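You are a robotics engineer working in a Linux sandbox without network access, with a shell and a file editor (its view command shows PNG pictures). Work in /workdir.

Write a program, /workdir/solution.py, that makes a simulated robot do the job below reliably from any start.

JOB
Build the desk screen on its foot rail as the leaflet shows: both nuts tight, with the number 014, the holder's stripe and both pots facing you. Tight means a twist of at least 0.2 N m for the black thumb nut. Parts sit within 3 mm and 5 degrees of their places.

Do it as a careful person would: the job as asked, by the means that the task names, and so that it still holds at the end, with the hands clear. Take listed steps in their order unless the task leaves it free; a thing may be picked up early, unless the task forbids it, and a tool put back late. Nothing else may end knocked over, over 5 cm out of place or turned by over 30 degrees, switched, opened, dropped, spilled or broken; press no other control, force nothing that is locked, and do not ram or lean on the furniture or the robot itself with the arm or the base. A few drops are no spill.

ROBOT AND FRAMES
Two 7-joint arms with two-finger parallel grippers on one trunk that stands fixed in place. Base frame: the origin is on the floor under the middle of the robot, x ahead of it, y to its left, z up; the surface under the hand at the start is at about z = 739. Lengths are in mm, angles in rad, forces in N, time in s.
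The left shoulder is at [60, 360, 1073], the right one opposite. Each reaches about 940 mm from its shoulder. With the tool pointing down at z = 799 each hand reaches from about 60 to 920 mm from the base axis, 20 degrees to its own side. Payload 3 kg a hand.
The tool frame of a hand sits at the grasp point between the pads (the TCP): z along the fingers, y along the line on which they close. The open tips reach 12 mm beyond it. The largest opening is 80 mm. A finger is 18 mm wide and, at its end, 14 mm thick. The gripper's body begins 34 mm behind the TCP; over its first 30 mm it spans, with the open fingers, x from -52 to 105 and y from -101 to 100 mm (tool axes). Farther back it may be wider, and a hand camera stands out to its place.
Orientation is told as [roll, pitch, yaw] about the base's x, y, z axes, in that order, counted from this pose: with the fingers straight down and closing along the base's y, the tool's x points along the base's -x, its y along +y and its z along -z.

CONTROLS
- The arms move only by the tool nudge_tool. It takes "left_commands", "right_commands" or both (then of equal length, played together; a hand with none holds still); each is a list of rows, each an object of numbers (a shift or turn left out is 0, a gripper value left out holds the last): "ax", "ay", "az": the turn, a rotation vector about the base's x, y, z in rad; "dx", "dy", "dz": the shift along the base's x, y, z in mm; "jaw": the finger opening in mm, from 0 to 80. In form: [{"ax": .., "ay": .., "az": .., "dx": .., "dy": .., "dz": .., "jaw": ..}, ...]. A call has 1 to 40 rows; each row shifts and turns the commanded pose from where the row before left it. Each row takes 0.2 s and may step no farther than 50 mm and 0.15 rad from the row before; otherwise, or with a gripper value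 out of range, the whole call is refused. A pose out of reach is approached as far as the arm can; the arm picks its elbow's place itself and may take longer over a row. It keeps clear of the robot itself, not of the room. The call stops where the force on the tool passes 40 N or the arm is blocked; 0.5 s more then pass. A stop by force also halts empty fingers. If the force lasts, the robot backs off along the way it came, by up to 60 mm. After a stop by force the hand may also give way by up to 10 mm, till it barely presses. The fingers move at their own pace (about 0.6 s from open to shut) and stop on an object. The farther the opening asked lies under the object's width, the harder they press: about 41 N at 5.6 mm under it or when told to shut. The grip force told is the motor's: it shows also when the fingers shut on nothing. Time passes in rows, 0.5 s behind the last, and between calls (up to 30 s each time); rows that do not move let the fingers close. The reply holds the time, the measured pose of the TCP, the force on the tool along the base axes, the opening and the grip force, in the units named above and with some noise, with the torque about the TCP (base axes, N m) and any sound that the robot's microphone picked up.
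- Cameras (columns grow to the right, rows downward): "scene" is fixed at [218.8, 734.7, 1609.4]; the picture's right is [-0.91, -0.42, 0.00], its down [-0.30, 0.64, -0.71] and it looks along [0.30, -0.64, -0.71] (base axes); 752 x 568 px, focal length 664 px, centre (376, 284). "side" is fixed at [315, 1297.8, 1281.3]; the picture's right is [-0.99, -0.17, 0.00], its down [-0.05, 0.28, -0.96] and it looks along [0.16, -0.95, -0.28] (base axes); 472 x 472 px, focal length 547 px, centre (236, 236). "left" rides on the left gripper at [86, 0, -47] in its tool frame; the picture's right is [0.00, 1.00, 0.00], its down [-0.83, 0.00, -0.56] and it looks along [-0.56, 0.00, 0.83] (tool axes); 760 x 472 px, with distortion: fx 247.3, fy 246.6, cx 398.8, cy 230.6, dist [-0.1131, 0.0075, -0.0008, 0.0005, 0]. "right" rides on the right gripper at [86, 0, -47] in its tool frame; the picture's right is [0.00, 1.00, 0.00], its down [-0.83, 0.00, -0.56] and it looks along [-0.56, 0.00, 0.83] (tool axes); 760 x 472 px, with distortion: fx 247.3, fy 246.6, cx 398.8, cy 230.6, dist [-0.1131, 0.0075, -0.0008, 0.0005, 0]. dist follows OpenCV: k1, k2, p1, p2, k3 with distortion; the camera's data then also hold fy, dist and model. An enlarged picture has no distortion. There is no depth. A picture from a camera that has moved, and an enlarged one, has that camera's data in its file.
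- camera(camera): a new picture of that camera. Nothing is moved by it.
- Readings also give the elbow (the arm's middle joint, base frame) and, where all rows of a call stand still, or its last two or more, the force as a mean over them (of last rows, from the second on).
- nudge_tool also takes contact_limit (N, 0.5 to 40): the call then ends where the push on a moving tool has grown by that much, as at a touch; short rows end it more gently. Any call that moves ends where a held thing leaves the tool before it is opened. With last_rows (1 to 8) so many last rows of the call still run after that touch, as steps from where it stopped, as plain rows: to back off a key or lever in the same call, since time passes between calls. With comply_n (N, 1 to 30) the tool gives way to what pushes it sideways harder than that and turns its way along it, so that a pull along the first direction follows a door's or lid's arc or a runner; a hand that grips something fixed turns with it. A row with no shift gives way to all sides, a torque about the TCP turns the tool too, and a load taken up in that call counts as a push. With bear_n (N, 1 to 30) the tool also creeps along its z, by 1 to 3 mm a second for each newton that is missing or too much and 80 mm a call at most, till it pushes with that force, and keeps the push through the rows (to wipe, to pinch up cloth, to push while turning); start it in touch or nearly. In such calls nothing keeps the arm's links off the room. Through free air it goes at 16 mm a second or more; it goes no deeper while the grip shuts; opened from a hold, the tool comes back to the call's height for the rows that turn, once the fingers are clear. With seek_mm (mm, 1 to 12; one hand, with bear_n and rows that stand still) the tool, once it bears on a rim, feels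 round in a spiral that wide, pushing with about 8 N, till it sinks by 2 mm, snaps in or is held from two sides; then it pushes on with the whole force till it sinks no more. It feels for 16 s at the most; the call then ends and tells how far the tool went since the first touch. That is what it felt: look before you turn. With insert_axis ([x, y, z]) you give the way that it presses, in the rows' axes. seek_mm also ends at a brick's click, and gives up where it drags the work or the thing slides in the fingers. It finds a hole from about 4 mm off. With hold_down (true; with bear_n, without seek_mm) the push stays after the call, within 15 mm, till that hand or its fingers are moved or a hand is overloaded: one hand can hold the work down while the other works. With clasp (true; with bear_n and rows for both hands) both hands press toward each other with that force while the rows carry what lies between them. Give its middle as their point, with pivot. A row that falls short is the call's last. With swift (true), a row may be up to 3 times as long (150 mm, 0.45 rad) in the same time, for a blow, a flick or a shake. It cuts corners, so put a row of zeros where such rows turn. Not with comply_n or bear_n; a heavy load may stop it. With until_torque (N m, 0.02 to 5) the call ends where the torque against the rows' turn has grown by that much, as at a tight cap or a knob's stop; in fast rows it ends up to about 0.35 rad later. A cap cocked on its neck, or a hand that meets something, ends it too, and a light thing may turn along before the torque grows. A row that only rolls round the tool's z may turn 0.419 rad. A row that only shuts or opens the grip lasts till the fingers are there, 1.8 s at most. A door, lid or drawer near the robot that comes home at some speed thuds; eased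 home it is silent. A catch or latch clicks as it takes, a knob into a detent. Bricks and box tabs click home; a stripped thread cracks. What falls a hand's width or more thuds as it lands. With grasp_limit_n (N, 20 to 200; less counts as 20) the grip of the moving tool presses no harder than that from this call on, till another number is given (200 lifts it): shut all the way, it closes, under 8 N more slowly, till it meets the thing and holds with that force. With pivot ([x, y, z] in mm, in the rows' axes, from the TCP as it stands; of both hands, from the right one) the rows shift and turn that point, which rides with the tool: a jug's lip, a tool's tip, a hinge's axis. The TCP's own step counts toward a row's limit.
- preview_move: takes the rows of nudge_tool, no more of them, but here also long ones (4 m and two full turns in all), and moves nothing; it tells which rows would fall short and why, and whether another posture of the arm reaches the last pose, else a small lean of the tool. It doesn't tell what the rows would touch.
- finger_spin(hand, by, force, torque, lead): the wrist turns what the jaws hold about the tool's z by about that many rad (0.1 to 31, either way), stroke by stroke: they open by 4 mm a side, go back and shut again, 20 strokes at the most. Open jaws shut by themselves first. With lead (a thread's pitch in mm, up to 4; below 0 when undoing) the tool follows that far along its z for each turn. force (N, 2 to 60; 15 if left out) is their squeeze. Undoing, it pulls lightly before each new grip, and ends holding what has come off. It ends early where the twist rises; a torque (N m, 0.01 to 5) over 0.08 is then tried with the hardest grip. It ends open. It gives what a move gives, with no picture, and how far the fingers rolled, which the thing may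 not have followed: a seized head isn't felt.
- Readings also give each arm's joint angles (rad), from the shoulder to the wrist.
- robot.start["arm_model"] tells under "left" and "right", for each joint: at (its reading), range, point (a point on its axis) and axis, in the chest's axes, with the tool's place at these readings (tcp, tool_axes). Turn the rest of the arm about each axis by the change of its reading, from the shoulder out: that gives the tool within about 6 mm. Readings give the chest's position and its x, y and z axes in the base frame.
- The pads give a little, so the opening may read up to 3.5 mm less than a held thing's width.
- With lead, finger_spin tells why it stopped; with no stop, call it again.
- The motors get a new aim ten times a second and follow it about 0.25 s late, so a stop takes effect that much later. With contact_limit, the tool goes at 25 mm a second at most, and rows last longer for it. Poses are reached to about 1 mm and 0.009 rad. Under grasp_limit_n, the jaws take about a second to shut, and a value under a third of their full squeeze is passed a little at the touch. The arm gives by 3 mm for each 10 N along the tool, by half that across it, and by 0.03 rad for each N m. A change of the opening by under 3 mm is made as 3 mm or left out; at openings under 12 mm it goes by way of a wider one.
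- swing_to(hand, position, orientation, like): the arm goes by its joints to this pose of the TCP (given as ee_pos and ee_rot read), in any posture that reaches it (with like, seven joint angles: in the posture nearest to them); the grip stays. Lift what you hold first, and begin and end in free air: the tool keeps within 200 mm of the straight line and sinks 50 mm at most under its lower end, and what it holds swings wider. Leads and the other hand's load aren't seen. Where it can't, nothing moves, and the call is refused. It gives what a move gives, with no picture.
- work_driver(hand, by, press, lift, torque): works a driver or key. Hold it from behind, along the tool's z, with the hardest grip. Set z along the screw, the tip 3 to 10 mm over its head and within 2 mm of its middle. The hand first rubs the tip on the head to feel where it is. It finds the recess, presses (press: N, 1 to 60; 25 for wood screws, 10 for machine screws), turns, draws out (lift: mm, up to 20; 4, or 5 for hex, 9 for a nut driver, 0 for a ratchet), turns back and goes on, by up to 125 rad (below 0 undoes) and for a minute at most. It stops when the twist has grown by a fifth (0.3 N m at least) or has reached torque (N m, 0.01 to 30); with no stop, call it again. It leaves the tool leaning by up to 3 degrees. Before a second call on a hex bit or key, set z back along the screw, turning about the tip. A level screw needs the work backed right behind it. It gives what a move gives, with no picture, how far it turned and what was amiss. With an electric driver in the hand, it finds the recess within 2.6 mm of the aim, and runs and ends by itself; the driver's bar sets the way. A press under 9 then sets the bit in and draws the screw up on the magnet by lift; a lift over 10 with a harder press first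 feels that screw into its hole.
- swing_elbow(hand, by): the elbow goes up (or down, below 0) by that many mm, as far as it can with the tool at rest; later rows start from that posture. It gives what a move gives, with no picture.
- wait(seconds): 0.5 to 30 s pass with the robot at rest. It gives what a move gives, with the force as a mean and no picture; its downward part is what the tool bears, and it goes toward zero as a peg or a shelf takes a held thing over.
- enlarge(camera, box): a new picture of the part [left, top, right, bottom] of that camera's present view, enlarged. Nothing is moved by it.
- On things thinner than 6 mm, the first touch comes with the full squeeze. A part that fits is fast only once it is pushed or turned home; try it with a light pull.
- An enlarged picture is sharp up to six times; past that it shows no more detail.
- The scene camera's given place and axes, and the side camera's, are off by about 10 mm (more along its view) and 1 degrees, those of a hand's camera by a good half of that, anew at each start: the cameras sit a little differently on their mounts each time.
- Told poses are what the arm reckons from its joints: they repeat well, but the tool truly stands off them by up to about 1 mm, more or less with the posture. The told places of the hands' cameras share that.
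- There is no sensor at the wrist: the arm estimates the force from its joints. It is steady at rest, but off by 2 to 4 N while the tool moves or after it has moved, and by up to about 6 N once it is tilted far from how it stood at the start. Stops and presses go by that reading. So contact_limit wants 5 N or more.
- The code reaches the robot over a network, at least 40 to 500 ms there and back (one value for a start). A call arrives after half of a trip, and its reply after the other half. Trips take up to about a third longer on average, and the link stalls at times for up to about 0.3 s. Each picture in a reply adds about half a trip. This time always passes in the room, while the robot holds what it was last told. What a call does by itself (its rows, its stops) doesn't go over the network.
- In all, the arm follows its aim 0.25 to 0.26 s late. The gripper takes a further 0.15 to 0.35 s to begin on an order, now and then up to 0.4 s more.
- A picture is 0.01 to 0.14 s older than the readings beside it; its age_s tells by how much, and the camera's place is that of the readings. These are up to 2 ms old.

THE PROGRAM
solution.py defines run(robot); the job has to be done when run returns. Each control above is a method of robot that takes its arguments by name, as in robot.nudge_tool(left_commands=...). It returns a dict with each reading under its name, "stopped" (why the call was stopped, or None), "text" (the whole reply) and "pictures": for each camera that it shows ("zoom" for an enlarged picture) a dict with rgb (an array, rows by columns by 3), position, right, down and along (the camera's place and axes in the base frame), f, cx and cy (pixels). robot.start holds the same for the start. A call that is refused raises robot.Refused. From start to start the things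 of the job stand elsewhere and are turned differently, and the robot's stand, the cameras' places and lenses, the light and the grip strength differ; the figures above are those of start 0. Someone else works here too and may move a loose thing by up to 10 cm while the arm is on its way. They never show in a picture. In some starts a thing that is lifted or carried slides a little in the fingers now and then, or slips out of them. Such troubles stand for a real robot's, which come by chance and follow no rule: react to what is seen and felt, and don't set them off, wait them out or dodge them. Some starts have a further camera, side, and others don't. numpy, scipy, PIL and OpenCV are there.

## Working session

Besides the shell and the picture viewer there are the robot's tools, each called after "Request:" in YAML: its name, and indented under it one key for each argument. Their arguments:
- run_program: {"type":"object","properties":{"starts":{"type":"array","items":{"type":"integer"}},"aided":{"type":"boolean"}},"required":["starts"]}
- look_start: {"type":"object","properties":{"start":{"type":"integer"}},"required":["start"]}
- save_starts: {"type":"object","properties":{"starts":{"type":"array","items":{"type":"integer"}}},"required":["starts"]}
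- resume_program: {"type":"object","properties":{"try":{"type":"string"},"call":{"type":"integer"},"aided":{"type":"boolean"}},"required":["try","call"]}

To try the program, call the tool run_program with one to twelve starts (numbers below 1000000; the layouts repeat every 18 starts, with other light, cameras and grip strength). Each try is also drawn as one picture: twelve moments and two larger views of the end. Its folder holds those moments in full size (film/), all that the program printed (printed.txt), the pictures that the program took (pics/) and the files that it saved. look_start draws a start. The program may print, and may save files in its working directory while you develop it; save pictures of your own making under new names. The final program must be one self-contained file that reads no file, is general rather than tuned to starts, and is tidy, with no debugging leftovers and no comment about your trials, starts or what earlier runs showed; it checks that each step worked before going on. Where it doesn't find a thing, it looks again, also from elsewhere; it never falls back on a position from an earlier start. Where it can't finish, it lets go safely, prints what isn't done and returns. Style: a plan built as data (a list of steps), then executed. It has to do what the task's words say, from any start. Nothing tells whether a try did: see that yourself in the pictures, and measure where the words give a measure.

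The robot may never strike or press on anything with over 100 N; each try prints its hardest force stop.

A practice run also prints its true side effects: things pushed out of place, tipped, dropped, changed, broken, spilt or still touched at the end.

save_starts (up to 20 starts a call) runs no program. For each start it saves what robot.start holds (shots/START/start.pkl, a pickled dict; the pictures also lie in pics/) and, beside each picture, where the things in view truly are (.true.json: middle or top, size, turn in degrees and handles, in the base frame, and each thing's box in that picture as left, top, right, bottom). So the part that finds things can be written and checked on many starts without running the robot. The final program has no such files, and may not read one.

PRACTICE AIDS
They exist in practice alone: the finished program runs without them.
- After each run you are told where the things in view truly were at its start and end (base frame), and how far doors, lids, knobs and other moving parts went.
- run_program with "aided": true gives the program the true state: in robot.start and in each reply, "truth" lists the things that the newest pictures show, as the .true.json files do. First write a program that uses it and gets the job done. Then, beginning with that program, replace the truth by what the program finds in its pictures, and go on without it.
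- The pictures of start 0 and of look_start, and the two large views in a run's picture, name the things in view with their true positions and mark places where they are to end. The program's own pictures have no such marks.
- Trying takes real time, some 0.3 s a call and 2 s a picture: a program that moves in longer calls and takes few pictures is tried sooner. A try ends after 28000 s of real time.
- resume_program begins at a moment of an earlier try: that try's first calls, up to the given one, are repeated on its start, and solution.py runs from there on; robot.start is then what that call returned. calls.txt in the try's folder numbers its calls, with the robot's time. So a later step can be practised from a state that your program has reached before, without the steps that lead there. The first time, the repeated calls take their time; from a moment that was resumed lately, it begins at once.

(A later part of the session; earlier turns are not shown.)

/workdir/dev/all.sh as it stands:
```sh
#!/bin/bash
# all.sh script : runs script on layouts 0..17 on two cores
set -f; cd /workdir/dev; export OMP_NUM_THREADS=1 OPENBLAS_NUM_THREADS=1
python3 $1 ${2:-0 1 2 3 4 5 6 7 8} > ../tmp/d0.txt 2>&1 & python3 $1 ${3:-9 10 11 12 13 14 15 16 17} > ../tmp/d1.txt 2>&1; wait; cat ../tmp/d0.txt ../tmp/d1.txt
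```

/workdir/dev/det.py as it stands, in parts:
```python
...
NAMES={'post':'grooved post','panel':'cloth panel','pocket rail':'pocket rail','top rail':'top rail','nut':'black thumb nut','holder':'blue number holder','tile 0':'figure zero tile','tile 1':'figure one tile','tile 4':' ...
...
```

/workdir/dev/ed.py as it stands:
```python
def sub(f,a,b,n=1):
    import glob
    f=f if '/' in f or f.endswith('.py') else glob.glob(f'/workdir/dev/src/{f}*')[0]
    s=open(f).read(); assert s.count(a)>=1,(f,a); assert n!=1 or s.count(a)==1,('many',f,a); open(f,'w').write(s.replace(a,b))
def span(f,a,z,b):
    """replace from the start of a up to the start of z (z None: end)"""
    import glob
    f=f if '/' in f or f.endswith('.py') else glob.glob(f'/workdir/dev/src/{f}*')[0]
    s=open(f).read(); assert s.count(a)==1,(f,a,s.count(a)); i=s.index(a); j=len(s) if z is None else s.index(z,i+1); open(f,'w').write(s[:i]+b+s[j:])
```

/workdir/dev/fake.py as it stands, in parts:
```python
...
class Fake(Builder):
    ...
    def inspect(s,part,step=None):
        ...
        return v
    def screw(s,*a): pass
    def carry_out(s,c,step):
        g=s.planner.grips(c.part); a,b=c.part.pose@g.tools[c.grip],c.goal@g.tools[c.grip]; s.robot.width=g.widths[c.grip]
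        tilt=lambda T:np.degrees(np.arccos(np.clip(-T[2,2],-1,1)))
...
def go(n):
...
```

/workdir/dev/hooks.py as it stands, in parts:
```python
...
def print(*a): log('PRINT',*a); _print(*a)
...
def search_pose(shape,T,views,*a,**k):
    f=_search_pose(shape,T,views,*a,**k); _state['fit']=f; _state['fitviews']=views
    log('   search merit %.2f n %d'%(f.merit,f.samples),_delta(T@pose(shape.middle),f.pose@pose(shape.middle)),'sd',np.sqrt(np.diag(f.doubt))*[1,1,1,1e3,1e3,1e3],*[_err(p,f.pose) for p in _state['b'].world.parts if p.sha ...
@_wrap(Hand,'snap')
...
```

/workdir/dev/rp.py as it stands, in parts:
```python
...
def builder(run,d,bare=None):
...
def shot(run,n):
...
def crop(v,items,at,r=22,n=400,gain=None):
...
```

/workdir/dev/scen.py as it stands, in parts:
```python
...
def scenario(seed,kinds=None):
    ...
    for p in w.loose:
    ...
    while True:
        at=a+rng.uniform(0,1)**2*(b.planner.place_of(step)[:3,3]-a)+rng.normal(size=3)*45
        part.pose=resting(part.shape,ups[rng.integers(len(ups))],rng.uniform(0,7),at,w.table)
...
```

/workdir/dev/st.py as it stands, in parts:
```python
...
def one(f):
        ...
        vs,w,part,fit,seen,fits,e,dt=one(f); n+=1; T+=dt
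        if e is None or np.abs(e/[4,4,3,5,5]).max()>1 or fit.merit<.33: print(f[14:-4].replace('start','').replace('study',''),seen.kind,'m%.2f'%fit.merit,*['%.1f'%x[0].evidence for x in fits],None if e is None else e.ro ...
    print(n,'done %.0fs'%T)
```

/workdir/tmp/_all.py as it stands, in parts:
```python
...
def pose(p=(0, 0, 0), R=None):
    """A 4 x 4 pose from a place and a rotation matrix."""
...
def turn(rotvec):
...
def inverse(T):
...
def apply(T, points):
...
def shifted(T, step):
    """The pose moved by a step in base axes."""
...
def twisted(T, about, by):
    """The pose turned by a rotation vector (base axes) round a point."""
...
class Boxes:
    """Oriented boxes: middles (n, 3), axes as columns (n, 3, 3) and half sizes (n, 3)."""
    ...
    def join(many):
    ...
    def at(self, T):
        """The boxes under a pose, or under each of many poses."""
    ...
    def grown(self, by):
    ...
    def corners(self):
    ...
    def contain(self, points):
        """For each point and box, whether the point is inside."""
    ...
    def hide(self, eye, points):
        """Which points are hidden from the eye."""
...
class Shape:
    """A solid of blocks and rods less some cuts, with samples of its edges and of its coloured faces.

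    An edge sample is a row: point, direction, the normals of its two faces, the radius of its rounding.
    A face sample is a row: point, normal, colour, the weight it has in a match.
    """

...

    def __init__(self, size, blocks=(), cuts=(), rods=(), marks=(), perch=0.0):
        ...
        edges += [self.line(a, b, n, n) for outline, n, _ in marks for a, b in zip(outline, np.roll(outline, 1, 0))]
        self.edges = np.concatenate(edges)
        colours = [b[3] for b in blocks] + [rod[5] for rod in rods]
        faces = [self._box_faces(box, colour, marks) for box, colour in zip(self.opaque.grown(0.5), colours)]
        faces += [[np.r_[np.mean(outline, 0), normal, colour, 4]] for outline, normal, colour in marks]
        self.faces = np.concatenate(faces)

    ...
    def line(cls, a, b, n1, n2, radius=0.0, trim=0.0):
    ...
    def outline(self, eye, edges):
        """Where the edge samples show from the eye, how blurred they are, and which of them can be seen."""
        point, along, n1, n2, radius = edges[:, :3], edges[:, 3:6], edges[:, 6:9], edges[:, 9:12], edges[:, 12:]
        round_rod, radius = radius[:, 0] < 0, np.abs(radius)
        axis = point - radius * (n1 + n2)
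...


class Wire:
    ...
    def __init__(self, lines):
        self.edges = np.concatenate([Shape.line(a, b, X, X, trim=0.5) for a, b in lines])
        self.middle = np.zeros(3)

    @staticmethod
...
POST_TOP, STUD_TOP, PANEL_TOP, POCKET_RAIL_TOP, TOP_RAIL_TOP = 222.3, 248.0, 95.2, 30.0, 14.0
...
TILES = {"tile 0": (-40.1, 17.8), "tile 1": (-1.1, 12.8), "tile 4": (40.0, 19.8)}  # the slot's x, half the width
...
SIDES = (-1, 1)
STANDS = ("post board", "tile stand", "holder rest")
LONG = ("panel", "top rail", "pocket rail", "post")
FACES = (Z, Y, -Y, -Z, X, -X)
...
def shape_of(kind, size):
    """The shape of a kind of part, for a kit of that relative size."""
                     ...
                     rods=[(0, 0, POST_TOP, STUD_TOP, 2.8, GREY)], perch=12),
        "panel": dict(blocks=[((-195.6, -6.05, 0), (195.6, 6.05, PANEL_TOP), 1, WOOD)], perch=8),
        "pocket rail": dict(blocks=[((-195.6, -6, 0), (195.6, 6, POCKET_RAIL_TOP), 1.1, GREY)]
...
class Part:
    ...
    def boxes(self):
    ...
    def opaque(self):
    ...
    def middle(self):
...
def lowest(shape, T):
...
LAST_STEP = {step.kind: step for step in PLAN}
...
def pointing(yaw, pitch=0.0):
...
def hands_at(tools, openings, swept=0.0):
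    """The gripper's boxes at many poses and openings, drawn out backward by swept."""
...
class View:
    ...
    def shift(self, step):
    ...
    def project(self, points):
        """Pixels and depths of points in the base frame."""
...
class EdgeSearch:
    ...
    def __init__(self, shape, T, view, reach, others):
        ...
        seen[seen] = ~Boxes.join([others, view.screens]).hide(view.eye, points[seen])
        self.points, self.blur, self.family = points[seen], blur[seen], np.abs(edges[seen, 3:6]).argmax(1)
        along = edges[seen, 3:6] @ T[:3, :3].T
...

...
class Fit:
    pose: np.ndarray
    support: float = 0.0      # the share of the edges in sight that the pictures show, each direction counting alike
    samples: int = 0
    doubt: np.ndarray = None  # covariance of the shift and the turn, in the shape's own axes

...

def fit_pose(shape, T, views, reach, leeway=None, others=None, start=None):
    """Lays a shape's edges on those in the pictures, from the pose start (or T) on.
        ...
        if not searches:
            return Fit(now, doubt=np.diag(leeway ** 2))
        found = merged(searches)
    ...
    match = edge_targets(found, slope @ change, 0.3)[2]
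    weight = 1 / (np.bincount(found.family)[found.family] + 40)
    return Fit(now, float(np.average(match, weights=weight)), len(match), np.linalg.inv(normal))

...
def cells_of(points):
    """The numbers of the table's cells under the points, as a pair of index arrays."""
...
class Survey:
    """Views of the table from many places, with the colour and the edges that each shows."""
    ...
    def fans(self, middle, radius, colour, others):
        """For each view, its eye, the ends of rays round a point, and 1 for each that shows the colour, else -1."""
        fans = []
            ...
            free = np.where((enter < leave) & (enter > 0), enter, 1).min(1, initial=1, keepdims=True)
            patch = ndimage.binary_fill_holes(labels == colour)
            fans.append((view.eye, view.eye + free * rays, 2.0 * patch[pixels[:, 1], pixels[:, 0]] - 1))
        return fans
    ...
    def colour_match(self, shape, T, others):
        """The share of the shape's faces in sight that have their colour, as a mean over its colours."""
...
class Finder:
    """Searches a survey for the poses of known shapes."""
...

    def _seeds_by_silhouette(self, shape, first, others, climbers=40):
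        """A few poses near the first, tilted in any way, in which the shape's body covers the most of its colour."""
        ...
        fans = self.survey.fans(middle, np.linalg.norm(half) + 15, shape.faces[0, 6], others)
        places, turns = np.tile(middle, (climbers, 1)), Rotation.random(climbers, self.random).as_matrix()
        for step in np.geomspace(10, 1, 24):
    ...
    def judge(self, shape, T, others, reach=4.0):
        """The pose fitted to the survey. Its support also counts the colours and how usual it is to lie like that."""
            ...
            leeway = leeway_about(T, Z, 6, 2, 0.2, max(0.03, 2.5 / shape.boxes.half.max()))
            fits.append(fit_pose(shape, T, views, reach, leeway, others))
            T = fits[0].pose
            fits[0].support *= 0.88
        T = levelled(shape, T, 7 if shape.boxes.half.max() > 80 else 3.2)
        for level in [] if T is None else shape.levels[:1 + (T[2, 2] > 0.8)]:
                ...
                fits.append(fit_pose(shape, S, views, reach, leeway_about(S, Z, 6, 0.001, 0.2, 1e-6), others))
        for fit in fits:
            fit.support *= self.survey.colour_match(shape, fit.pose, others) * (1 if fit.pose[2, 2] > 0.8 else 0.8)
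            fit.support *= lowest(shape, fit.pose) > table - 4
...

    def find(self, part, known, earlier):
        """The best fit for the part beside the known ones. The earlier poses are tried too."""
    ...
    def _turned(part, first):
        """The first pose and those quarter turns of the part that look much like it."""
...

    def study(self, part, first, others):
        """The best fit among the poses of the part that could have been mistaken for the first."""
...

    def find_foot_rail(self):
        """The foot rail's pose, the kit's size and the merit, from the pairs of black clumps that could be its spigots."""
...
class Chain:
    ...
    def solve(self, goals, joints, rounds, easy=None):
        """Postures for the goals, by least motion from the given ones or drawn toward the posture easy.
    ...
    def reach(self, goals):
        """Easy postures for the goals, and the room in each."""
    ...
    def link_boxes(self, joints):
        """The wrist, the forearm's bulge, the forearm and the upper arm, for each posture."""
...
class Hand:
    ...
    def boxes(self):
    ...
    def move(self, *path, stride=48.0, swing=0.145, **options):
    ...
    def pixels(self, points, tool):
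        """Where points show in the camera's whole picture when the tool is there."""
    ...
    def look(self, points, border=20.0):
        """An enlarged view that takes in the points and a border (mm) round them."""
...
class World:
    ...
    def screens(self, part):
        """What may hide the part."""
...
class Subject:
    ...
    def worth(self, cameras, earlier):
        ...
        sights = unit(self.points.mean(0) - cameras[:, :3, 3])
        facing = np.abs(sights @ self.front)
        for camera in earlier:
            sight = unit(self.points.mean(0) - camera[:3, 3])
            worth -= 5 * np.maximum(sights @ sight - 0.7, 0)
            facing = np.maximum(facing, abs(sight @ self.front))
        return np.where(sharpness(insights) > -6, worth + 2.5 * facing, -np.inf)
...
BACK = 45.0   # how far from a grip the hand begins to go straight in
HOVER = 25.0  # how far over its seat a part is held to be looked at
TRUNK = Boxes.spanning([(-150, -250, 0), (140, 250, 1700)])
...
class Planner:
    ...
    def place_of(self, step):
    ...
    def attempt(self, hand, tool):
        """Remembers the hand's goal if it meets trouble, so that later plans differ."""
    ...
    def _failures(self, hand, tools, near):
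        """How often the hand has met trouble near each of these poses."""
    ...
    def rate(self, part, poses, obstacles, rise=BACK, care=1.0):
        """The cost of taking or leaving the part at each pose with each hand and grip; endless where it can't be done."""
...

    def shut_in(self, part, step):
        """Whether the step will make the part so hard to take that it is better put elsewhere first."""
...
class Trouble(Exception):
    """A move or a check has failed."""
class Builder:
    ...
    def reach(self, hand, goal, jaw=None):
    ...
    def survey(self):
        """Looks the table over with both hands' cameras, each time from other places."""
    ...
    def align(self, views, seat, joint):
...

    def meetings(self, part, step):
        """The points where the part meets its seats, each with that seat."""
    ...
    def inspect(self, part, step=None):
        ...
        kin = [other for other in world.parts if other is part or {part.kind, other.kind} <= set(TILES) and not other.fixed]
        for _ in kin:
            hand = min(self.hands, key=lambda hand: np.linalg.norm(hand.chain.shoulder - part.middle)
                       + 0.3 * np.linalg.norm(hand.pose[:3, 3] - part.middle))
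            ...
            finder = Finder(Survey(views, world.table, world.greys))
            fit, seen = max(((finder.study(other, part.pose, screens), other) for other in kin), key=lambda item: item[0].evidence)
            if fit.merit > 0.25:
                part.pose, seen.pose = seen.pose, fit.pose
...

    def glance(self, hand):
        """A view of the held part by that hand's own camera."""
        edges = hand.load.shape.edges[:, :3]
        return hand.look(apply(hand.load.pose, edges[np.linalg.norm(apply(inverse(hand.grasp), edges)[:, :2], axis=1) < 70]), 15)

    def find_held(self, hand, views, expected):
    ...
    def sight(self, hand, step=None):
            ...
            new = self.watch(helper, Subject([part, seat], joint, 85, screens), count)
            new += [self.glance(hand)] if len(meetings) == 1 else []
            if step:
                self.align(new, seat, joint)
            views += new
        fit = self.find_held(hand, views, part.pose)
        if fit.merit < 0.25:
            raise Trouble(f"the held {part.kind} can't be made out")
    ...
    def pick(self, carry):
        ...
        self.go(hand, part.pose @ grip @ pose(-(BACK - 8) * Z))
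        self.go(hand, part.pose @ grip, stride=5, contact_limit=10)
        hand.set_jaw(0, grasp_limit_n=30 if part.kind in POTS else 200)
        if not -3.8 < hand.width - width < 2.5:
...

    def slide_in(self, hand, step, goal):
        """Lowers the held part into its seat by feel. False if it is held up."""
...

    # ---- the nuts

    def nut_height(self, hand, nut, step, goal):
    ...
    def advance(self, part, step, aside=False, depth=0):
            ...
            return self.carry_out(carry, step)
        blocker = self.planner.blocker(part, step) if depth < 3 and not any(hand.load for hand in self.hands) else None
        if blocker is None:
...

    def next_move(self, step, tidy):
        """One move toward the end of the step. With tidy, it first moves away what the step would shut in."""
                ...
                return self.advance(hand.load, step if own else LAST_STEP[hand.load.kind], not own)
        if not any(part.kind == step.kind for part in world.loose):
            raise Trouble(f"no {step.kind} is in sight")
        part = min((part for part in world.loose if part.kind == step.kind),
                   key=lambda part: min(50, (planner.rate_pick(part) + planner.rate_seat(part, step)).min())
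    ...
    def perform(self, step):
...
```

```bash
cd /workdir/dev; cat > sh.py <<'E'
from st import *
ims=[]
for a in sys.argv[1:]:
    r,s,n,*rad=a.split('_')
    vs,w,part,fit,seen,fits,e,dt=one(glob.glob(f'/workdir/runs/{r}_start{s}/o{int(n):03d}*.pkl')[0])
    ims.append(np.vstack([crop(v,[(seen.shape,fit.pose)],apply(fit.pose,seen.shape.middle),r=int(rad[0]) if rad else 60,n=260) for v in (vs*2)[:2]]))
    print(a,'m %.2f'%fit.merit,'col %.2f'%Survey(vs,w.table,w.greys).colour_match(seen.shape,fit.pose,w.screens(part)),e)
cv2.imwrite('../tmp/a.png',np.hstack(ims))
E
python3 sh.py 027_21_126 027_26_91 028_25_5 028_28_9_160 028_31_19_25 028_35_97
```

```text
027_21_126 m 0.34 col 0.78 [ -0.2    0.3   -0.91 179.98   0.  ]
027_26_91 m 0.39 col 0.90 [ -4.31   0.4   -2.16 179.92  -3.64]
028_25_5 m 0.37 col 0.96 [-5.25  7.23 -2.51 -3.51  0.  ]
028_28_9_160 m 0.42 col 0.99 [ 1.15 26.54 -0.69  0.09  0.  ]
028_31_19_25 m 0.39 col 1.00 [  2.1    0.84   0.33   0.   180.  ]
028_35_97 m 0.28 col 0.73 [-1.92  1.01  7.18 -0.42  1.67]
```

View /workdir/tmp/a.png

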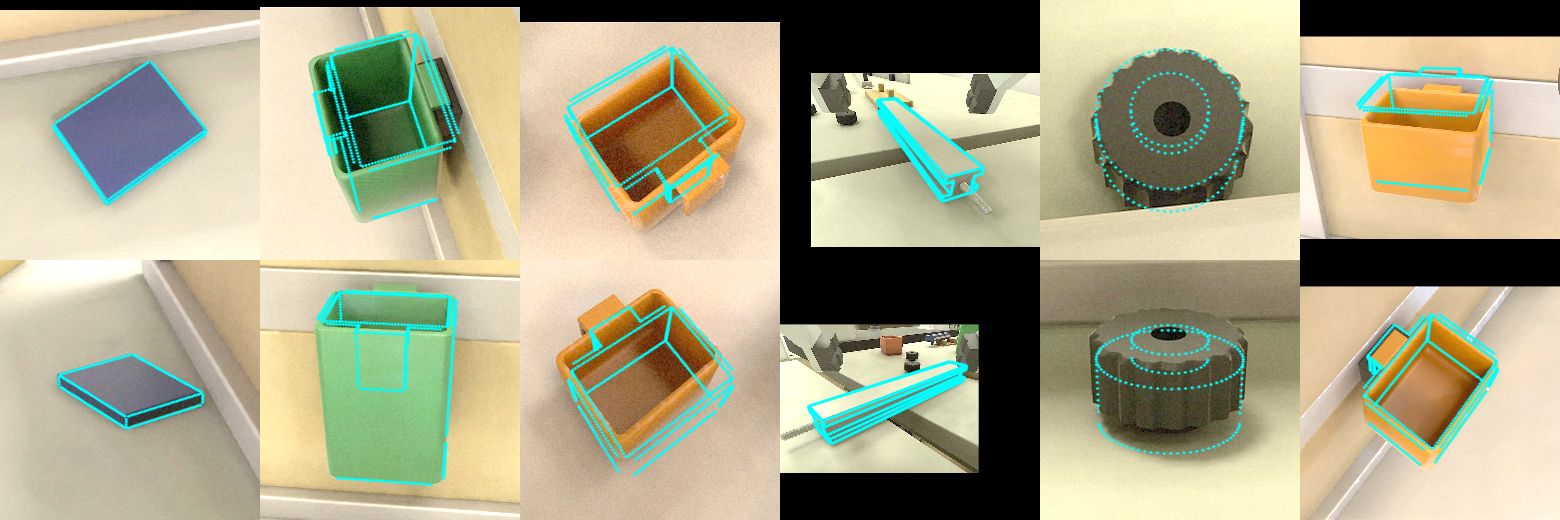

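```bash
cd /workdir/dev; python3 - <<'E'
from ed import *
sub('20',"the radius of its rounding.\n","the radius of its rounding, its\n    family (by its direction, and by whether it belongs to the main body or to a detail).\n")
sub('20',"        self.edges = np.concatenate(edges)\n","""        edges = np.concatenate(edges)
        detail = ~self.boxes[0].grown(0.1).contain(edges[:, :3])[:, 0] | (edges[:, 6:9] == edges[:, 9:12]).all(1)
        self.edges = np.c_[edges, np.abs(edges[:, 3:6]).argmax(1) + 3 * detail]
""")
sub('20',"edges[:, 9:12], edges[:, 12:]\n","edges[:, 9:12], edges[:, 12:13]\n")
sub('20',"        self.edges = np.concatenate([Shape.line(a, b, X, X, trim=0.5) for a, b in lines])\n","        edges = np.concatenate([Shape.line(a, b, X, X, trim=0.5) for a, b in lines])\n        self.edges = np.c_[edges, np.abs(edges[:, 3:6]).argmax(1)]\n")
sub('30',"np.abs(edges[seen, 3:6]).argmax(1)","edges[seen, 13].astype(int)")
span('37',"    def study(self","    def find_foot_rail",'''    def _weigh(self, shape, T, others):
        """How well the views bear out the pose, if each of them may be a little off."""
        fits = [fit_pose(shape, T, [view], 3.5, (2, 2, 2, 0.01, 0.01, 0.01), others) for view in self.survey.views]
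        samples = np.array([fit.samples for fit in fits])
        support = samples @ [fit.support for fit in fits] / max(1, samples.sum())
        return Fit(T, support * self.survey.colour_match(shape, T, others) * (1 if T[2, 2] > 0.8 else 0.85), samples.sum())

    def study(self, part, first, others):
        """The best fit among the poses of the part that could have been mistaken for the first."""
        def best_turned(*poses):
            fits = [self.judge(shape, S, others, 5.0) for T in poses for S in self._turned(part, T)]
            fits = sorted(fits, key=lambda fit: -fit.evidence)[:3 + len(poses)]
            pairs = [(self._weigh(shape, fit.pose, others), fit) for fit in fits]
            return max(pairs, key=lambda pair: 2 * pair[0].evidence + pair[1].evidence)

        shape, half = part.shape, part.shape.boxes.half[0]
        _, best = best_turned(first)
        for axis, most in enumerate(np.minimum(half / 4 + 8, 50)):
            slides = [k * length for length in np.arange(7, most, 7) for k in SIDES]
            rivals = [self.judge(shape, shifted(best.pose, slide * best.pose[:3, axis]), others) for slide in slides]
            best = max(best, *rivals, key=lambda fit: fit.merit)
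        doubtful = best.merit < 0.55 and part.kind not in LONG
        return best_turned(best.pose, *(self._seeds_by_silhouette(shape, first, others) if doubtful else ()))[0]

''')
E
sed -i 's/or fit.merit<.33/or fit.merit<.36/' st.py
(timeout 1500 ./all.sh st.py "0 02[78] ?" "1 02[78] ?" | sed 's/  */ /g') > ../tmp/st.txt 2>&1; cat ../tmp/st.txt
```

```text
Still running in the background as job /tmp/bash_jobs.1000/44e146578bec (pid 5587).
```

```bash
cat /workdir/tmp/st.txt
```

```text
027_21/o120_tile4 tile 4 m0.48 8.4 [-75 76 306 0 0]
027_26/o129_holder holder m0.78 25.2 [-3 1 0 0 6]
028_27/o066_holder holder m0.82 31.1 [-2 -1 -1 0 5]
028_28/o012_post post m0.24 7.6 [ 36 -107 148 -28 -89]
028_28/o065_tile0 tile 0 m0.54 9.4 11.5 9.1 [-1 -1 0 0 6]
028_31/o053_tile1 tile 1 m0.53 5.8 8.8 [-6 -2 -4 29 0]
028_33/o067_tile4 tile 4 m0.68 10.7 [ 1 0 0 -6 1]
028_34/o049_holder holder m0.76 25.9 [-1 1 0 0 5]
277 done 530s
027_21/o119_tile4 tile 4 m0.21 5.3 [-73 51 295 -94 -53]
027_21/o122_tile4 tile 4 m0.53 11.8 [ 0 0 -1 -180 0]
027_21/o126_tile4 tile 4 m0.50 11.1 [ 0 0 -1 180 0]
028_22/o088_tile4 tile 1 m0.15 2.6 2.8 [ -35 -172 -255 1 180]
028_25/o005_caddy caddy m0.39 13.4 [-5 7 -3 -4 0]
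028_25/o085_caddy caddy m0.42 12.7 [ 5 0 -4 3 1]
028_28/o009_post post m0.61 20.7 [ 1 27 -1 0 0]
028_30/o027_nut nut m0.45 8.0 [ -1 1 3 0 178]
028_31/o019_nut nut m0.44 7.4 [-2 1 5 0 33]
028_31/o052_tile0 tile 0 m0.66 12.5 13.0 12.1 [-8 -1 1 0 2]
028_33/o029_nut nut m0.42 7.8 [ 0 -1 3 0 179]
028_35/o097_caddy caddy m0.33 9.5 [-2 0 0 0 -1]
277 done 536s
```

```bash
cd /workdir/dev; cat > t.py <<'E'
from st import *
np.set_printoptions(precision=1)
for a in sys.argv[1:]:
    r,s,n=a.split('_'); f=glob.glob(f'/workdir/runs/{r}_start{s}/o{int(n):03d}*.pkl')[0]
    vs,w,part,fit,seen,fits,e,dt=one(f); sh=seen.shape; F=Finder(Survey(vs,w.table,w.greys)); o=w.screens(part)
    tr=[t for v in pickle.load(open(f,'rb'))['views'] for t in v['truth'] if t['name']==NAMES.get(seen.kind,seen.kind)]; t=min(tr,key=lambda t:np.linalg.norm(part.middle-t['centre']))
    T=pose(t['centre'],turn(np.radians(t['yaw'])*Z))@pose(-sh.hull.middle[0])
    if seen.kind=='post': T=fit.pose@pose(sh.middle,turn(np.pi*X))@pose(-sh.middle)
    print(a,'first off',apply(part.pose,sh.middle)-apply(T,sh.middle),part.pose[2,2].round(1),'seed off',None if seen.kind in LONG else apply(F._seeds_by_silhouette(sh,part.pose,o)[0],sh.middle)-apply(T,sh.middle))
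    for name,S in (('chosen',fit.pose),('true',T)):
        j=F.judge(sh,S,o,5.); g=F._weigh(sh,j.pose,o); print('   ',name,'joint %.2f %.1f single %.2f %.1f'%(j.merit,j.evidence,g.merit,g.evidence),apply(j.pose,sh.middle)-apply(T,sh.middle))
E
python3 t.py 028_25_5 028_25_85 028_28_9 028_30_27 028_31_19 028_33_29 028_31_52 028_31_53;  python3 sh.py 028_25_85 028_30_27_25 028_33_29_25 028_31_52_45 028_31_53_45 >/dev/null
```

```text
028_25_5 first off [ 0.5  0.6 -1.7] 1.0 seed off [ 1.3 -1.2  1.4]
    chosen joint 0.36 12.2 single 0.39 13.3 [-5.4  7.6 -2.5]
    true joint 0.35 11.8 single 0.44 14.8 [ 0.   0.4 -0.6]
028_25_85 first off [-0.3 -0.1 -0.7] 1.0 seed off [-0.2 -4.4 -8.1]
    chosen joint 0.31 9.1 single 0.42 12.7 [ 5.4  0.1 -3.9]
    true joint 0.31 9.8 single 0.50 15.7 [-0.6 -1.2 -1.4]
028_28_9 first off [-0.2 -0.9 -0. ] -0.0 seed off None
    chosen joint 0.42 14.1 single 0.61 20.7 [ 0. -0.  0.]
    true joint 0.40 13.6 single 0.60 20.6 [ 0.   0.1 -0. ]
028_30_27 first off [-0.2  0.7 -0.3] 1.0 seed off [-0.2  1.4 -2.2]
    chosen joint 0.37 6.5 single 0.45 8.1 [-0.9  1.   0.3]
    true joint 0.57 8.9 single 0.62 9.8 [-1.5  1.1 -0.3]
028_31_19 first off [0.1 0.7 0.3] 1.0 seed off [-0.8  1.5  1.8]
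    chosen joint 0.39 6.5 single 0.46 7.7 [0.6 0.8 4.8]
    true joint 0.41 6.8 single 0.42 7.0 [-0.3  0.7  0.3]
028_33_29 first off [ 0.  -0.5 -0.5] 1.0 seed off [ 1.9 -0.1 -4.8]
    chosen joint 0.32 5.8 single 0.36 6.7 [ 1.2 -0.7 -4.1]
    true joint 0.60 10.1 single 0.63 10.6 [ 0.2 -0.7 -0.5]
028_31_52 first off [-0.7  0.5 -0.6] 1.0 seed off [-4.4 -1.7  2.9]
    chosen joint 0.56 10.6 single 0.67 12.8 [-7.5 -0.9  1.2]
    true joint 0.54 11.1 single 0.84 17.2 [-0.1 -0.1  0.4]
028_31_53 first off [-0.4  0.2 -0.1] 1.0 seed off [-6.7 -0.5 -4.7]
    chosen joint 0.43 6.3 single 0.51 7.5 [-5.4 -1.4 -4.2]
    true joint 0.41 7.1 single 0.48 8.3 [-0.3  0.5 -0.1]
```

View /workdir/tmp/a.png

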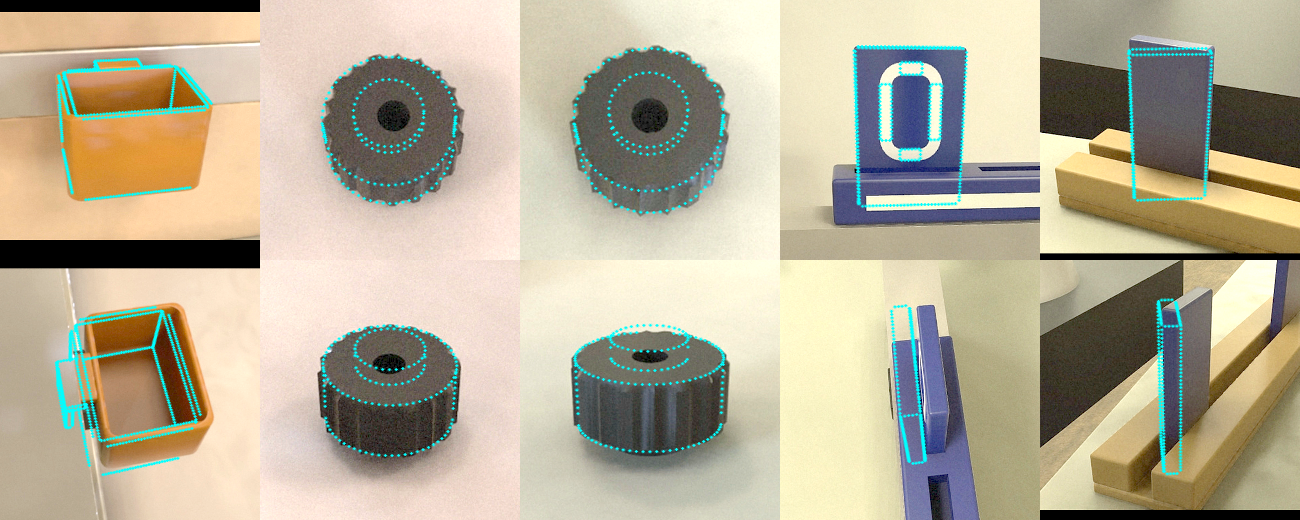

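```bash
cd /workdir/dev; python3 - <<'E'
from ed import *
span('30',"    doubt: np.ndarray = None","def fit_pose",'''    evidence: float = 0.0     # how much of the pictures it explains beyond chance

    @property
    def merit(self):
        return self.support * self.samples / (self.samples + 25)

    def scaled(self, factor):
        return Fit(self.pose, self.support * factor, self.samples, self.evidence * factor)


''')
sub('30',"            return Fit(now, doubt=np.diag(leeway ** 2))","            return Fit(now)")
sub('30',"""    weight = 1 / (np.bincount(found.family)[found.family] + 40)
    return Fit(now, float(np.average(match, weights=weight)), len(match), np.linalg.inv(normal))""","""    kin = np.bincount(found.family)[found.family]
    return Fit(now, np.average(match, weights=1 / (kin + 40)), len(match), max(0, (match - 0.2) @ (kin + 10) ** -0.5))""")
sub('30',"each direction counting alike","each family counting alike")
sub('37',"""            fits.append(fit_pose(shape, T, views, reach, leeway, others))
            T = fits[0].pose
            fits[0].support *= 0.88
""","""            fits.append(fit_pose(shape, T, views, reach, leeway, others).scaled(0.88))
            T = fits[0].pose
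""")
span('37',"        for fit in fits:\n            fit.support *=","    def find(",'''        return max((self._credited(shape, fit, others) for fit in fits), key=lambda fit: fit.merit)

    def _credited(self, shape, fit, others):
        usual = (1 if fit.pose[2, 2] > 0.8 else 0.8) * (lowest(shape, fit.pose) > self.survey.table - 4)
        return fit.scaled(usual * self.survey.colour_match(shape, fit.pose, others))

''')
span('37',"    def _weigh(self","    def find_foot_rail",'''    def _weigh(self, shape, fit, others, fans):
        """The fit, also judged by each view alone, which may be a little off, and by the silhouettes."""
        fits = [fit_pose(shape, fit.pose, [view], 3.5, (2, 2, 2, 0.01, 0.01, 0.01), others) for view in self.survey.views]
        alone = Fit(fit.pose, np.mean([f.support for f in fits]), fit.samples, sum(f.evidence for f in fits))
        alone = self._credited(shape, alone, others)
        alone.evidence += fit.evidence
        for eye, ends, gains in fans:
            covered = shape.opaque[0].at(fit.pose).hide(eye, ends)
            alone.evidence *= ((gains[covered] > 0).sum() + 5) / (covered.sum() + 5)
        return alone

    def study(self, part, first, others):
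        """The best fit among the poses of the part that could have been mistaken for the first."""
        def turned(T):
            return [self.judge(shape, S, others, 5.0) for S in self._turned(part, T)]

        def ranked(fits):
            return sorted(fits, key=lambda fit: -fit.evidence)

        shape, half, middle = part.shape, part.shape.boxes.half[0], apply(first, part.shape.middle)
        fans = [] if part.kind in LONG else self.survey.fans(middle, np.linalg.norm(half) + 15, shape.faces[0, 6], others)
        pool = turned(first)
        for axis, most in enumerate(np.minimum(half / 4 + 8, 50)):
            T = ranked(pool)[0].pose
            pool += [self.judge(shape, shifted(T, k * slide * T[:3, axis]), others) for slide in np.arange(7, most, 7) for k in SIDES]
        pool += turned(ranked(pool)[0].pose)
        if fans and ranked(pool)[0].merit < 0.55:
            pool += [fit for T in self._seeds_by_silhouette(shape, middle, fans) for fit in turned(T)]
        usual, *rivals = (self._weigh(shape, fit, others, fans) for fit in pool[:1] + ranked(pool[1:])[:12])
        return max(usual, *rivals, key=lambda fit: fit.evidence * (1.06 if fit is usual and fans else 1))

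''')
span('37',"    def _seeds_by_silhouette(self","        places, turns = np.tile",'''    def _seeds_by_silhouette(self, shape, middle, fans, climbers=40):
        """A few poses round the point, tilted in any way, in which the shape's body covers the most of its colour."""
        half = shape.boxes.half[0]
''')
sub('/workdir/dev/hooks.py',",'sd',np.sqrt(np.diag(f.doubt))*[1,1,1,1e3,1e3,1e3]","")
E
grep -n doubt src/3*.py | head -3
(timeout 1500 ./all.sh st.py "0 02[78] ?" "1 02[78] ?" | sed 's/  */ /g') > ../tmp/st.txt 2>&1 & sleep 570; cat ../tmp/st.txt
```

```text
(no output)
```

```bash
while pgrep -f st.py >/dev/null; do sleep 5; done; cat /workdir/tmp/st.txt
```

```text
027_21/o120_tile4 tile 4 m0.46 17.0 [-75 76 306 0 0]
027_21/o124_tile4 tile 4 m0.48 11.9 [ -1 0 -1 -180 0]
028_28/o012_post post m0.22 2.3 [ 44 -116 143 -26 -89]
028_31/o048_tile0 tile 0 m0.49 13.1 14.0 12.6 [ -7 3 -4 -27 0]
028_31/o053_tile1 tile 1 m0.51 3.9 13.9 [-5 -1 -4 27 0]
028_33/o067_tile4 tile 4 m0.67 21.4 [ 1 0 0 -6 1]
028_34/o007_post post m0.36 26.0 [0 0 1 0 0]
277 done 569s
027_21/o119_tile4 tile 4 m0.20 5.4 [-73 51 295 -94 -53]
027_21/o122_tile4 tile 4 m0.50 14.0 [ 0 0 -1 -180 0]
028_22/o088_tile4 tile 4 m0.15 0.1 0.1 [ 182 -399 -10 0 90]
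028_35/o097_caddy caddy m0.33 16.4 [-2 0 0 0 -1]
277 done 566s
```

```bash
cd /workdir/dev; cat > t.py <<'E'
from st import *
ims=[]
for n in (48,53):
    vs,w,part,fit,seen,fits,e,dt=one(glob.glob(f'/workdir/runs/028_start31/o{n:03d}*.pkl')[0]); S=Survey(vs,w.table,w.greys)
    for v,l,t in zip(vs,S.labels,S.tones):
        a=crop(v,[],part.middle,r=40,n=230); rgb=v.rgb; v.rgb=np.uint8([(200,200,200),(200,160,90),(0,0,0),(0,0,255),(0,255,0),(255,100,0)])[l]
        ims.append(np.vstack([a,crop(v,[(part.shape,part.pose)],part.middle,r=40,n=230)]))
        px=v.project(apply(part.pose,w.size*np.array([(0,0,52),(0,3,45),(0,3,25)])))[0].astype(int); print(*t[px[:,1],px[:,0]])
cv2.imwrite('../tmp/a.png',np.hstack(ims))
E
python3 t.py
```

```text
[0.12 0.12 0.33] [-1.12 -1.11 -0.64] [-1.19 -1.15 -0.77]
[0.05 0.06 0.16] [-0.81 -0.84 -0.62] [-0.86 -0.91 -0.73]
[-0.11 -0.06  0.26] [-1.26 -1.24 -0.76] [-1.3  -1.33 -1.01]
[-0.13 -0.1   0.1 ] [-0.87 -0.94 -0.64] [-1.01 -1.22 -0.94]
```

View /workdir/tmp/a.png

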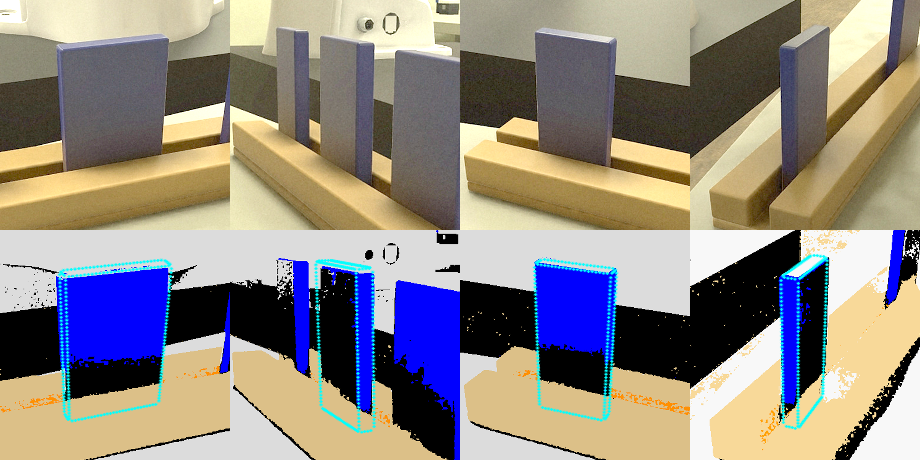

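```bash
cd /workdir/dev; python3 - <<'E'
from ed import *
sub('35',"and 1 for each that shows the colour, else -1.","and for each 1 if it shows the colour, -1 if another.")
sub('35',"""            patch = ndimage.binary_fill_holes(labels == colour)
            fans.append((view.eye, view.eye + free * rays, 2.0 * patch[pixels[:, 1], pixels[:, 0]] - 1))""","""            gains = np.where(ndimage.binary_fill_holes(labels == colour), 1.0, -1.0 * still_open)
            fans.append((view.eye, view.eye + free * rays, gains[pixels[:, 1], pixels[:, 0]]))""")
sub('35',"""        fans = []
        for view, labels in zip(self.views, self.labels):""","""        fans = []
        for view, labels, still_open in zip(self.views, self.labels, self.open):""")
sub('37',"((gains[covered] > 0).sum() + 5) / (covered.sum() + 5)","((gains[covered] > 0).sum() + 5) / (np.abs(gains[covered]).sum() + 5)")
sub('37',"        fans = [] if part.kind in LONG","""        if shape.faces[0, 6] == BLUE:  # a blue face that mirrors wood looks black
            self.survey.open = [labels != BLACK for labels in self.survey.labels]
        fans = [] if part.kind in LONG""")
# stud alignment and glance with the seat
sub('25','''        "panel": dict(blocks''','''        "stud": dict(rods=[(0, 0, POST_TOP + TOP_RAIL_TOP, STUD_TOP, 2.8, GREY)]),
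        "panel": dict(blocks''')
sub('70','''    def meetings(self''','''    def align_on_stud(self, views, joint):
        """Shifts the views on, to the stud, which has some play in the top rail."""
        post = min((part for part in self.world.known if part.kind == "post"), key=lambda part: np.linalg.norm(part.middle - joint))
        stud = shape_of("stud", self.world.size)
        for view in views:
            fit = fit_pose(stud, post.pose, [view], 2.5, (1.5, 1.5, 0.3, 1e-4, 1e-4, 1e-4))
            view.shift((post.pose - fit.pose)[:3, 3] * (fit.support > 0.3))

    def meetings(self''')
sub('70','''    def glance(self, hand):
        """A view of the held part by that hand's own camera."""
        edges = hand.load.shape.edges[:, :3]
        return hand.look(apply(hand.load.pose, edges[np.linalg.norm(apply(inverse(hand.grasp), edges)[:, :2], axis=1) < 70]), 15)
''','''    def glance(self, hand, below=0.0):
        """A view by that hand's own camera of the held part, and of what is up to that far below it."""
        edges = hand.load.shape.edges[:, :3]
        points = apply(hand.load.pose, edges[np.linalg.norm(apply(inverse(hand.grasp), edges)[:, :2], axis=1) < 70])
        return hand.look(np.concatenate([points, points - below * Z]), 15)
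''')
sub('70',"new += [self.glance(hand)] if","new += [self.glance(hand, 2 * HOVER)] if")
sub('70',"""                self.align(new, seat, joint)
""","""                self.align(new, seat, joint)
            if step and part.kind == "nut":
                self.align_on_stud(new, joint)
""")
E
cat > t.py <<'E'
from rp import *
ims=[]; seen=set()
for f in sorted(glob.glob('/workdir/runs/028*/o*sightnut.pkl')):
    run=f.split('/')[-2]; vs,d=shot(run,f); b=builder(run,d['after']); w=b.world
    nut=[h.load for h in b.hands if h.load][0]; top=[p for p in w.parts if p.kind=='top rail'][0]; post=min([p for p in w.parts if p.kind=='post'],key=lambda p:np.linalg.norm(p.middle-nut.middle))
    key=(run,w.parts.index(post))
    if key in seen: continue
    seen.add(key); j=nut.pose[:3,3]; b.align(vs,top,j); e0=[v.eye for v in vs]; b.align_on_stud(vs,j); st=shape_of('stud',w.size)
    for v,e in zip(vs[:2],e0):
        im=crop(v,[(st,post.pose)],apply(post.pose,st.middle),r=9,n=110); cv2.putText(im,'%.1f'%np.linalg.norm(v.eye-e),(0,12),0,.45,(0,0,255)); ims.append(im)
ims+=[0*ims[0]]*(-len(ims)%12)
cv2.imwrite('../tmp/a.png',np.vstack([np.hstack(ims[i:i+12]) for i in range(0,len(ims),12)]))
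E
python3 t.py
```

```text
(no output)
```

View /workdir/tmp/a.png

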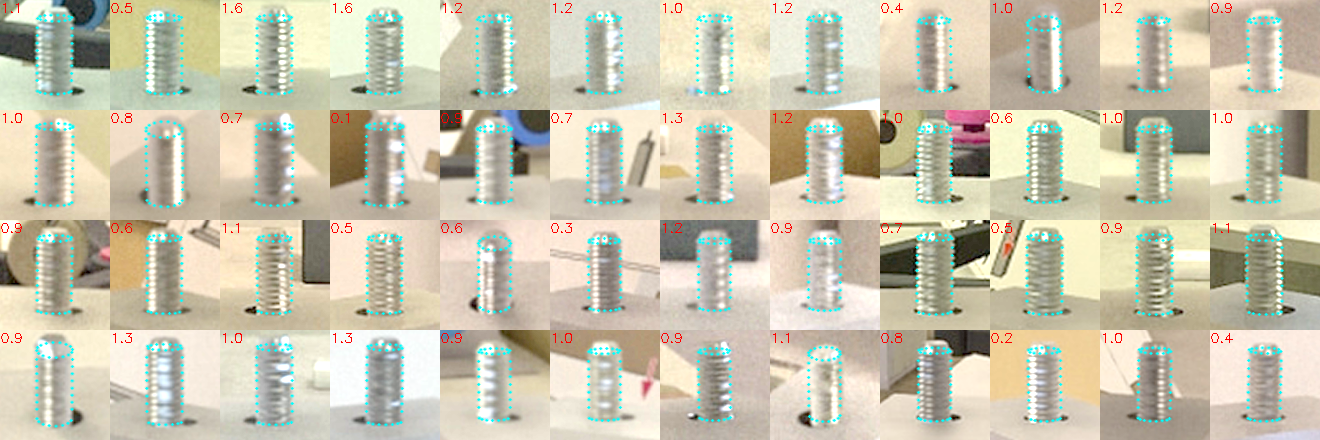

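```bash
cd /workdir/dev; python3 - <<'E'
from ed import *
sub('70',"        for _ in kin:\n","        for _ in range(len(kin) + 1):\n")
sub('70',"            fit, seen = max(((finder.study(other, part.pose, screens), other) for other in kin), key=lambda item: item[0].evidence)\n",
"""            fits = {other: finder.study(other, part.pose, screens) for other in kin}
            seen = max(kin, key=lambda other: fits[other].evidence * (1 if other is not part else 1.3 if step else 1.05))
            fit = fits[seen]
""")
sub('70','''        if not any(part.kind == step.kind for part in world.loose):
            raise Trouble(f"no {step.kind} is in sight")
''','''        if not any(part.kind == step.kind for part in world.loose):
            return self.look_in_seat(step)
''')
sub('70','''    # ---- the nuts
''','''    def look_in_seat(self, step):
        """Looks up on the screen for a small part that isn't on the table."""
        missing = [part for part in self.world.parts if part.kind == step.kind and part.pose is None]
        if not missing or step.kind in LONG:
            raise Trouble(f"no {step.kind} is in sight")
        missing[0].pose = self.planner.place_of(step)
        self.inspect(missing[0], step)

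    # ---- the nuts
''')
sub('55',"""        facing = np.abs(sights @ self.front)
""","""        facing = np.maximum(sights @ self.front, -0.6 * sights @ self.front)
""")
sub('55',"np.maximum(facing, abs(sight @ self.front))","np.maximum(facing, max(sight @ self.front, -0.6 * sight @ self.front))")
sub('70','''        self.go(hand, part.pose @ grip, stride=5, contact_limit=10)
''','''        self.go(hand, part.pose @ grip @ pose(-5 * Z), stride=5, contact_limit=10)
        flat = np.ptp(part.boxes.corners()[..., 2]) < 9  # then the fingertips feel for what it lies on
        if not hand.move(shifted(part.pose @ grip, -4 * flat * Z), stride=1.5, contact_limit=7):
            self.go(hand, shifted(hand.aim, 0.6 * Z))
''')
sub('70','''    def slide_in(self''','''    def drag(self, part):
        """Draws a part that can't be gripped into the open, under the fingertips."""
        hand, tool, shift = self.planner.drag(part)
        if hand is None:
            raise Trouble(f"there is no way to move the {part.kind}")
        with self.planner.attempt(hand, tool):
            self.reach(hand, shifted(tool, BACK * Z), jaw=2)
            self.go(hand, shifted(tool, 8 * Z), stride=5, contact_limit=10)
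            hand.move(shifted(tool, -6 * Z), stride=1.5, contact_limit=6)
            self.go(hand, shifted(hand.aim, -1.5 * Z), shifted(hand.aim, shift - 2 * Z), stride=5)
            self.go(hand, shifted(hand.aim, BACK * Z), stride=12)
        part.pose = shifted(part.pose, shift)

    def slide_in(self''')
span('70',"        blocker = self.planner.blocker(part, step) if","    def next_move",'''        if any(hand.load for hand in self.hands):
            raise Trouble(f"there is nowhere to put the {part.kind}")
        blocker = self.planner.blocker(part, step) if depth < 3 else None
        if blocker is None:
            return self.drag(part)
        self.advance(blocker, LAST_STEP[blocker.kind], True, depth + 1)

''')
sub('60','''    def shut_in(self''','''    def _slides(self, part, obstacles):
        """Free shifts of the part over the table to where it can be gripped even if it turns a little, the best first."""
        shifts = np.array([length * turn(k * np.pi / 12 * Z) @ X for k in range(24) for length in (30, 60, 100)])
        poses = [shifted(part.pose, share * shift) for shift in shifts for share in np.linspace(0, 1.1, 12)]
        gaps = part.shape.boxes.at(poses).gaps(obstacles[1:]).reshape(len(shifts), 12, -1).min(2)
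        free = (gaps.min(1) > np.minimum(gaps[:, 0] - 0.5, 4)) & (gaps[:, -1] > 4)
        shifts = shifts[free & ndimage.binary_dilation(self.world.bare, iterations=3)[cells_of(part.middle + shifts)]]
        if not len(shifts):
            return []
        poses = [shifted(twisted(part.pose, part.middle, yaw * Z), shift) for shift in shifts for yaw in (-0.3, 0, 0.3)]
        costs = np.minimum(np.sort(self.rate(part, poses, obstacles))[:, :8], 12).reshape(len(shifts), -1).mean(1)
        return shifts[np.argsort(costs + np.linalg.norm(shifts, axis=1) / 150)]

    def drag(self, part):
        """A hand, its pose with the shut fingertips on top of the part, and a shift that draws the part into the open."""
        obstacles = self.world.obstacles([part])
        top = part.middle + Z * np.min(part.shape.boxes.half[0] / (np.abs(part.pose[2, :3]) + 1e-9))
        turns = [pointing(k * np.pi / 8, pitch) for k in range(16) for pitch in (0, -0.4, 0.4, -0.8, 0.8)]
        tools = np.array([pose(top - R @ (-9 * np.sign(R[2, 0].round(2)), 0, 12), R) for R in turns])
        for shift in self._slides(part, obstacles)[:20]:
            path = np.concatenate([shifted(tools, share * shift + rise * Z) for share in (0, 0.3, 0.7, 1) for rise in (0, BACK)])
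            gaps = hands_at(path, 2).gaps(Boxes.join([obstacles, TRUNK]), 8.0).reshape(8, len(tools), -1).min((0, 2))
            costs = []
            for hand in self.hands:
                joints, room = hand.chain.solve(path, np.tile(hand.chain.reach(tools)[0], (8, 1)), 10)
                links = hand.chain.link_boxes(joints).gaps(obstacles, 10.0).reshape(8, len(tools), -1).min((0, 2))
                room = room.reshape(8, -1).min(0)
                cost = 4 * tools[:, 2, 2] - gaps / 4 - 4 * np.minimum(room, 0.4) + 2 * self._failures(hand, tools, 15)
                costs.append(np.where((gaps > 1.5) & (links > 5) & (room > 0.05), cost, np.inf))
            if np.isfinite(np.min(costs)):
                hand, tool = divmod(np.argmin(costs), len(tools))
                return self.hands[hand], tools[tool], shift
        return None, None, None

    def shut_in(self''')
sub('/workdir/dev/fake.py',"    def screw(s,*a): pass\n","    def screw(s,*a): pass\n    def drag(s,part): print('  DRAG',part.kind); Builder.drag(s,part)\n")
sub('/workdir/dev/scen.py',"rng.uniform(0,1)**2*(b.planner.place_of(step)[:3,3]-a)+rng.normal(size=3)*45","(rng.uniform(0,1)**2 if seed<100 else rng.uniform(0,1.2))*(b.planner.place_of(step)[:3,3]-a)+rng.normal(size=3)*(45 if seed<100 else 70)")
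E
cat dbgway.py; cat > t.py <<'E'
from scen import *
import fake, dbgway
fake.VERBOSE=True
b,n,step,part=scenario(17,list(TILES)); b.perform(step)
E
python3 t.py | grep -v views | head -14 | cut -c1-220
```

```text
from fake import *
import fake
old=Planner.way
def way(p,hand,goal,opening=None):
    r=old(p,hand,goal,opening)
    if r is None:
        ob=p._around(hand); (q,),(room,)=hand.chain.reach(goal[None]); o=[h for h in p.hands if h is not hand][0]
        print('NOWAY',hand.name,hand.load and hand.load.kind,'from',hand.aim[:3,3].round(),hand.joints,'to',goal[:3,3].round(),q,'room %.2f'%room,'other',o.pose[:3,3].round(),[len(p._exits(hand,hand.aim,hand.joints,ob,m)) for m in (30,18,8)],[len(p._exits(hand,goal,q,ob,m,opening)) for m in (30,18,8)],p._clearance(hand,np.array([hand.aim,goal]),np.array([hand.joints,q]),ob))
        if apart(goal,hand.parking)[0]<1: raise SystemExit
    return r
Planner.way=way
for n in map(int,sys.argv[1:]):
    try: go(n)
    except SystemExit: pass
  tile 4      tile 4      r w41 tilt 23>23 at [ 0. 13. 25.] cost 30.3 to [377. -76.] up [0. 1. 0.]
  tile 4      tile 4      l w41 tilt 23>68 at [ 0. 13. 42.] cost 21.2 to [384. 100.] up [0. 0. 1.]
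  tile 4      tile 4      r w6 tilt 0>0 at [ 0.  0. 44.] cost 3.8 SEAT
```

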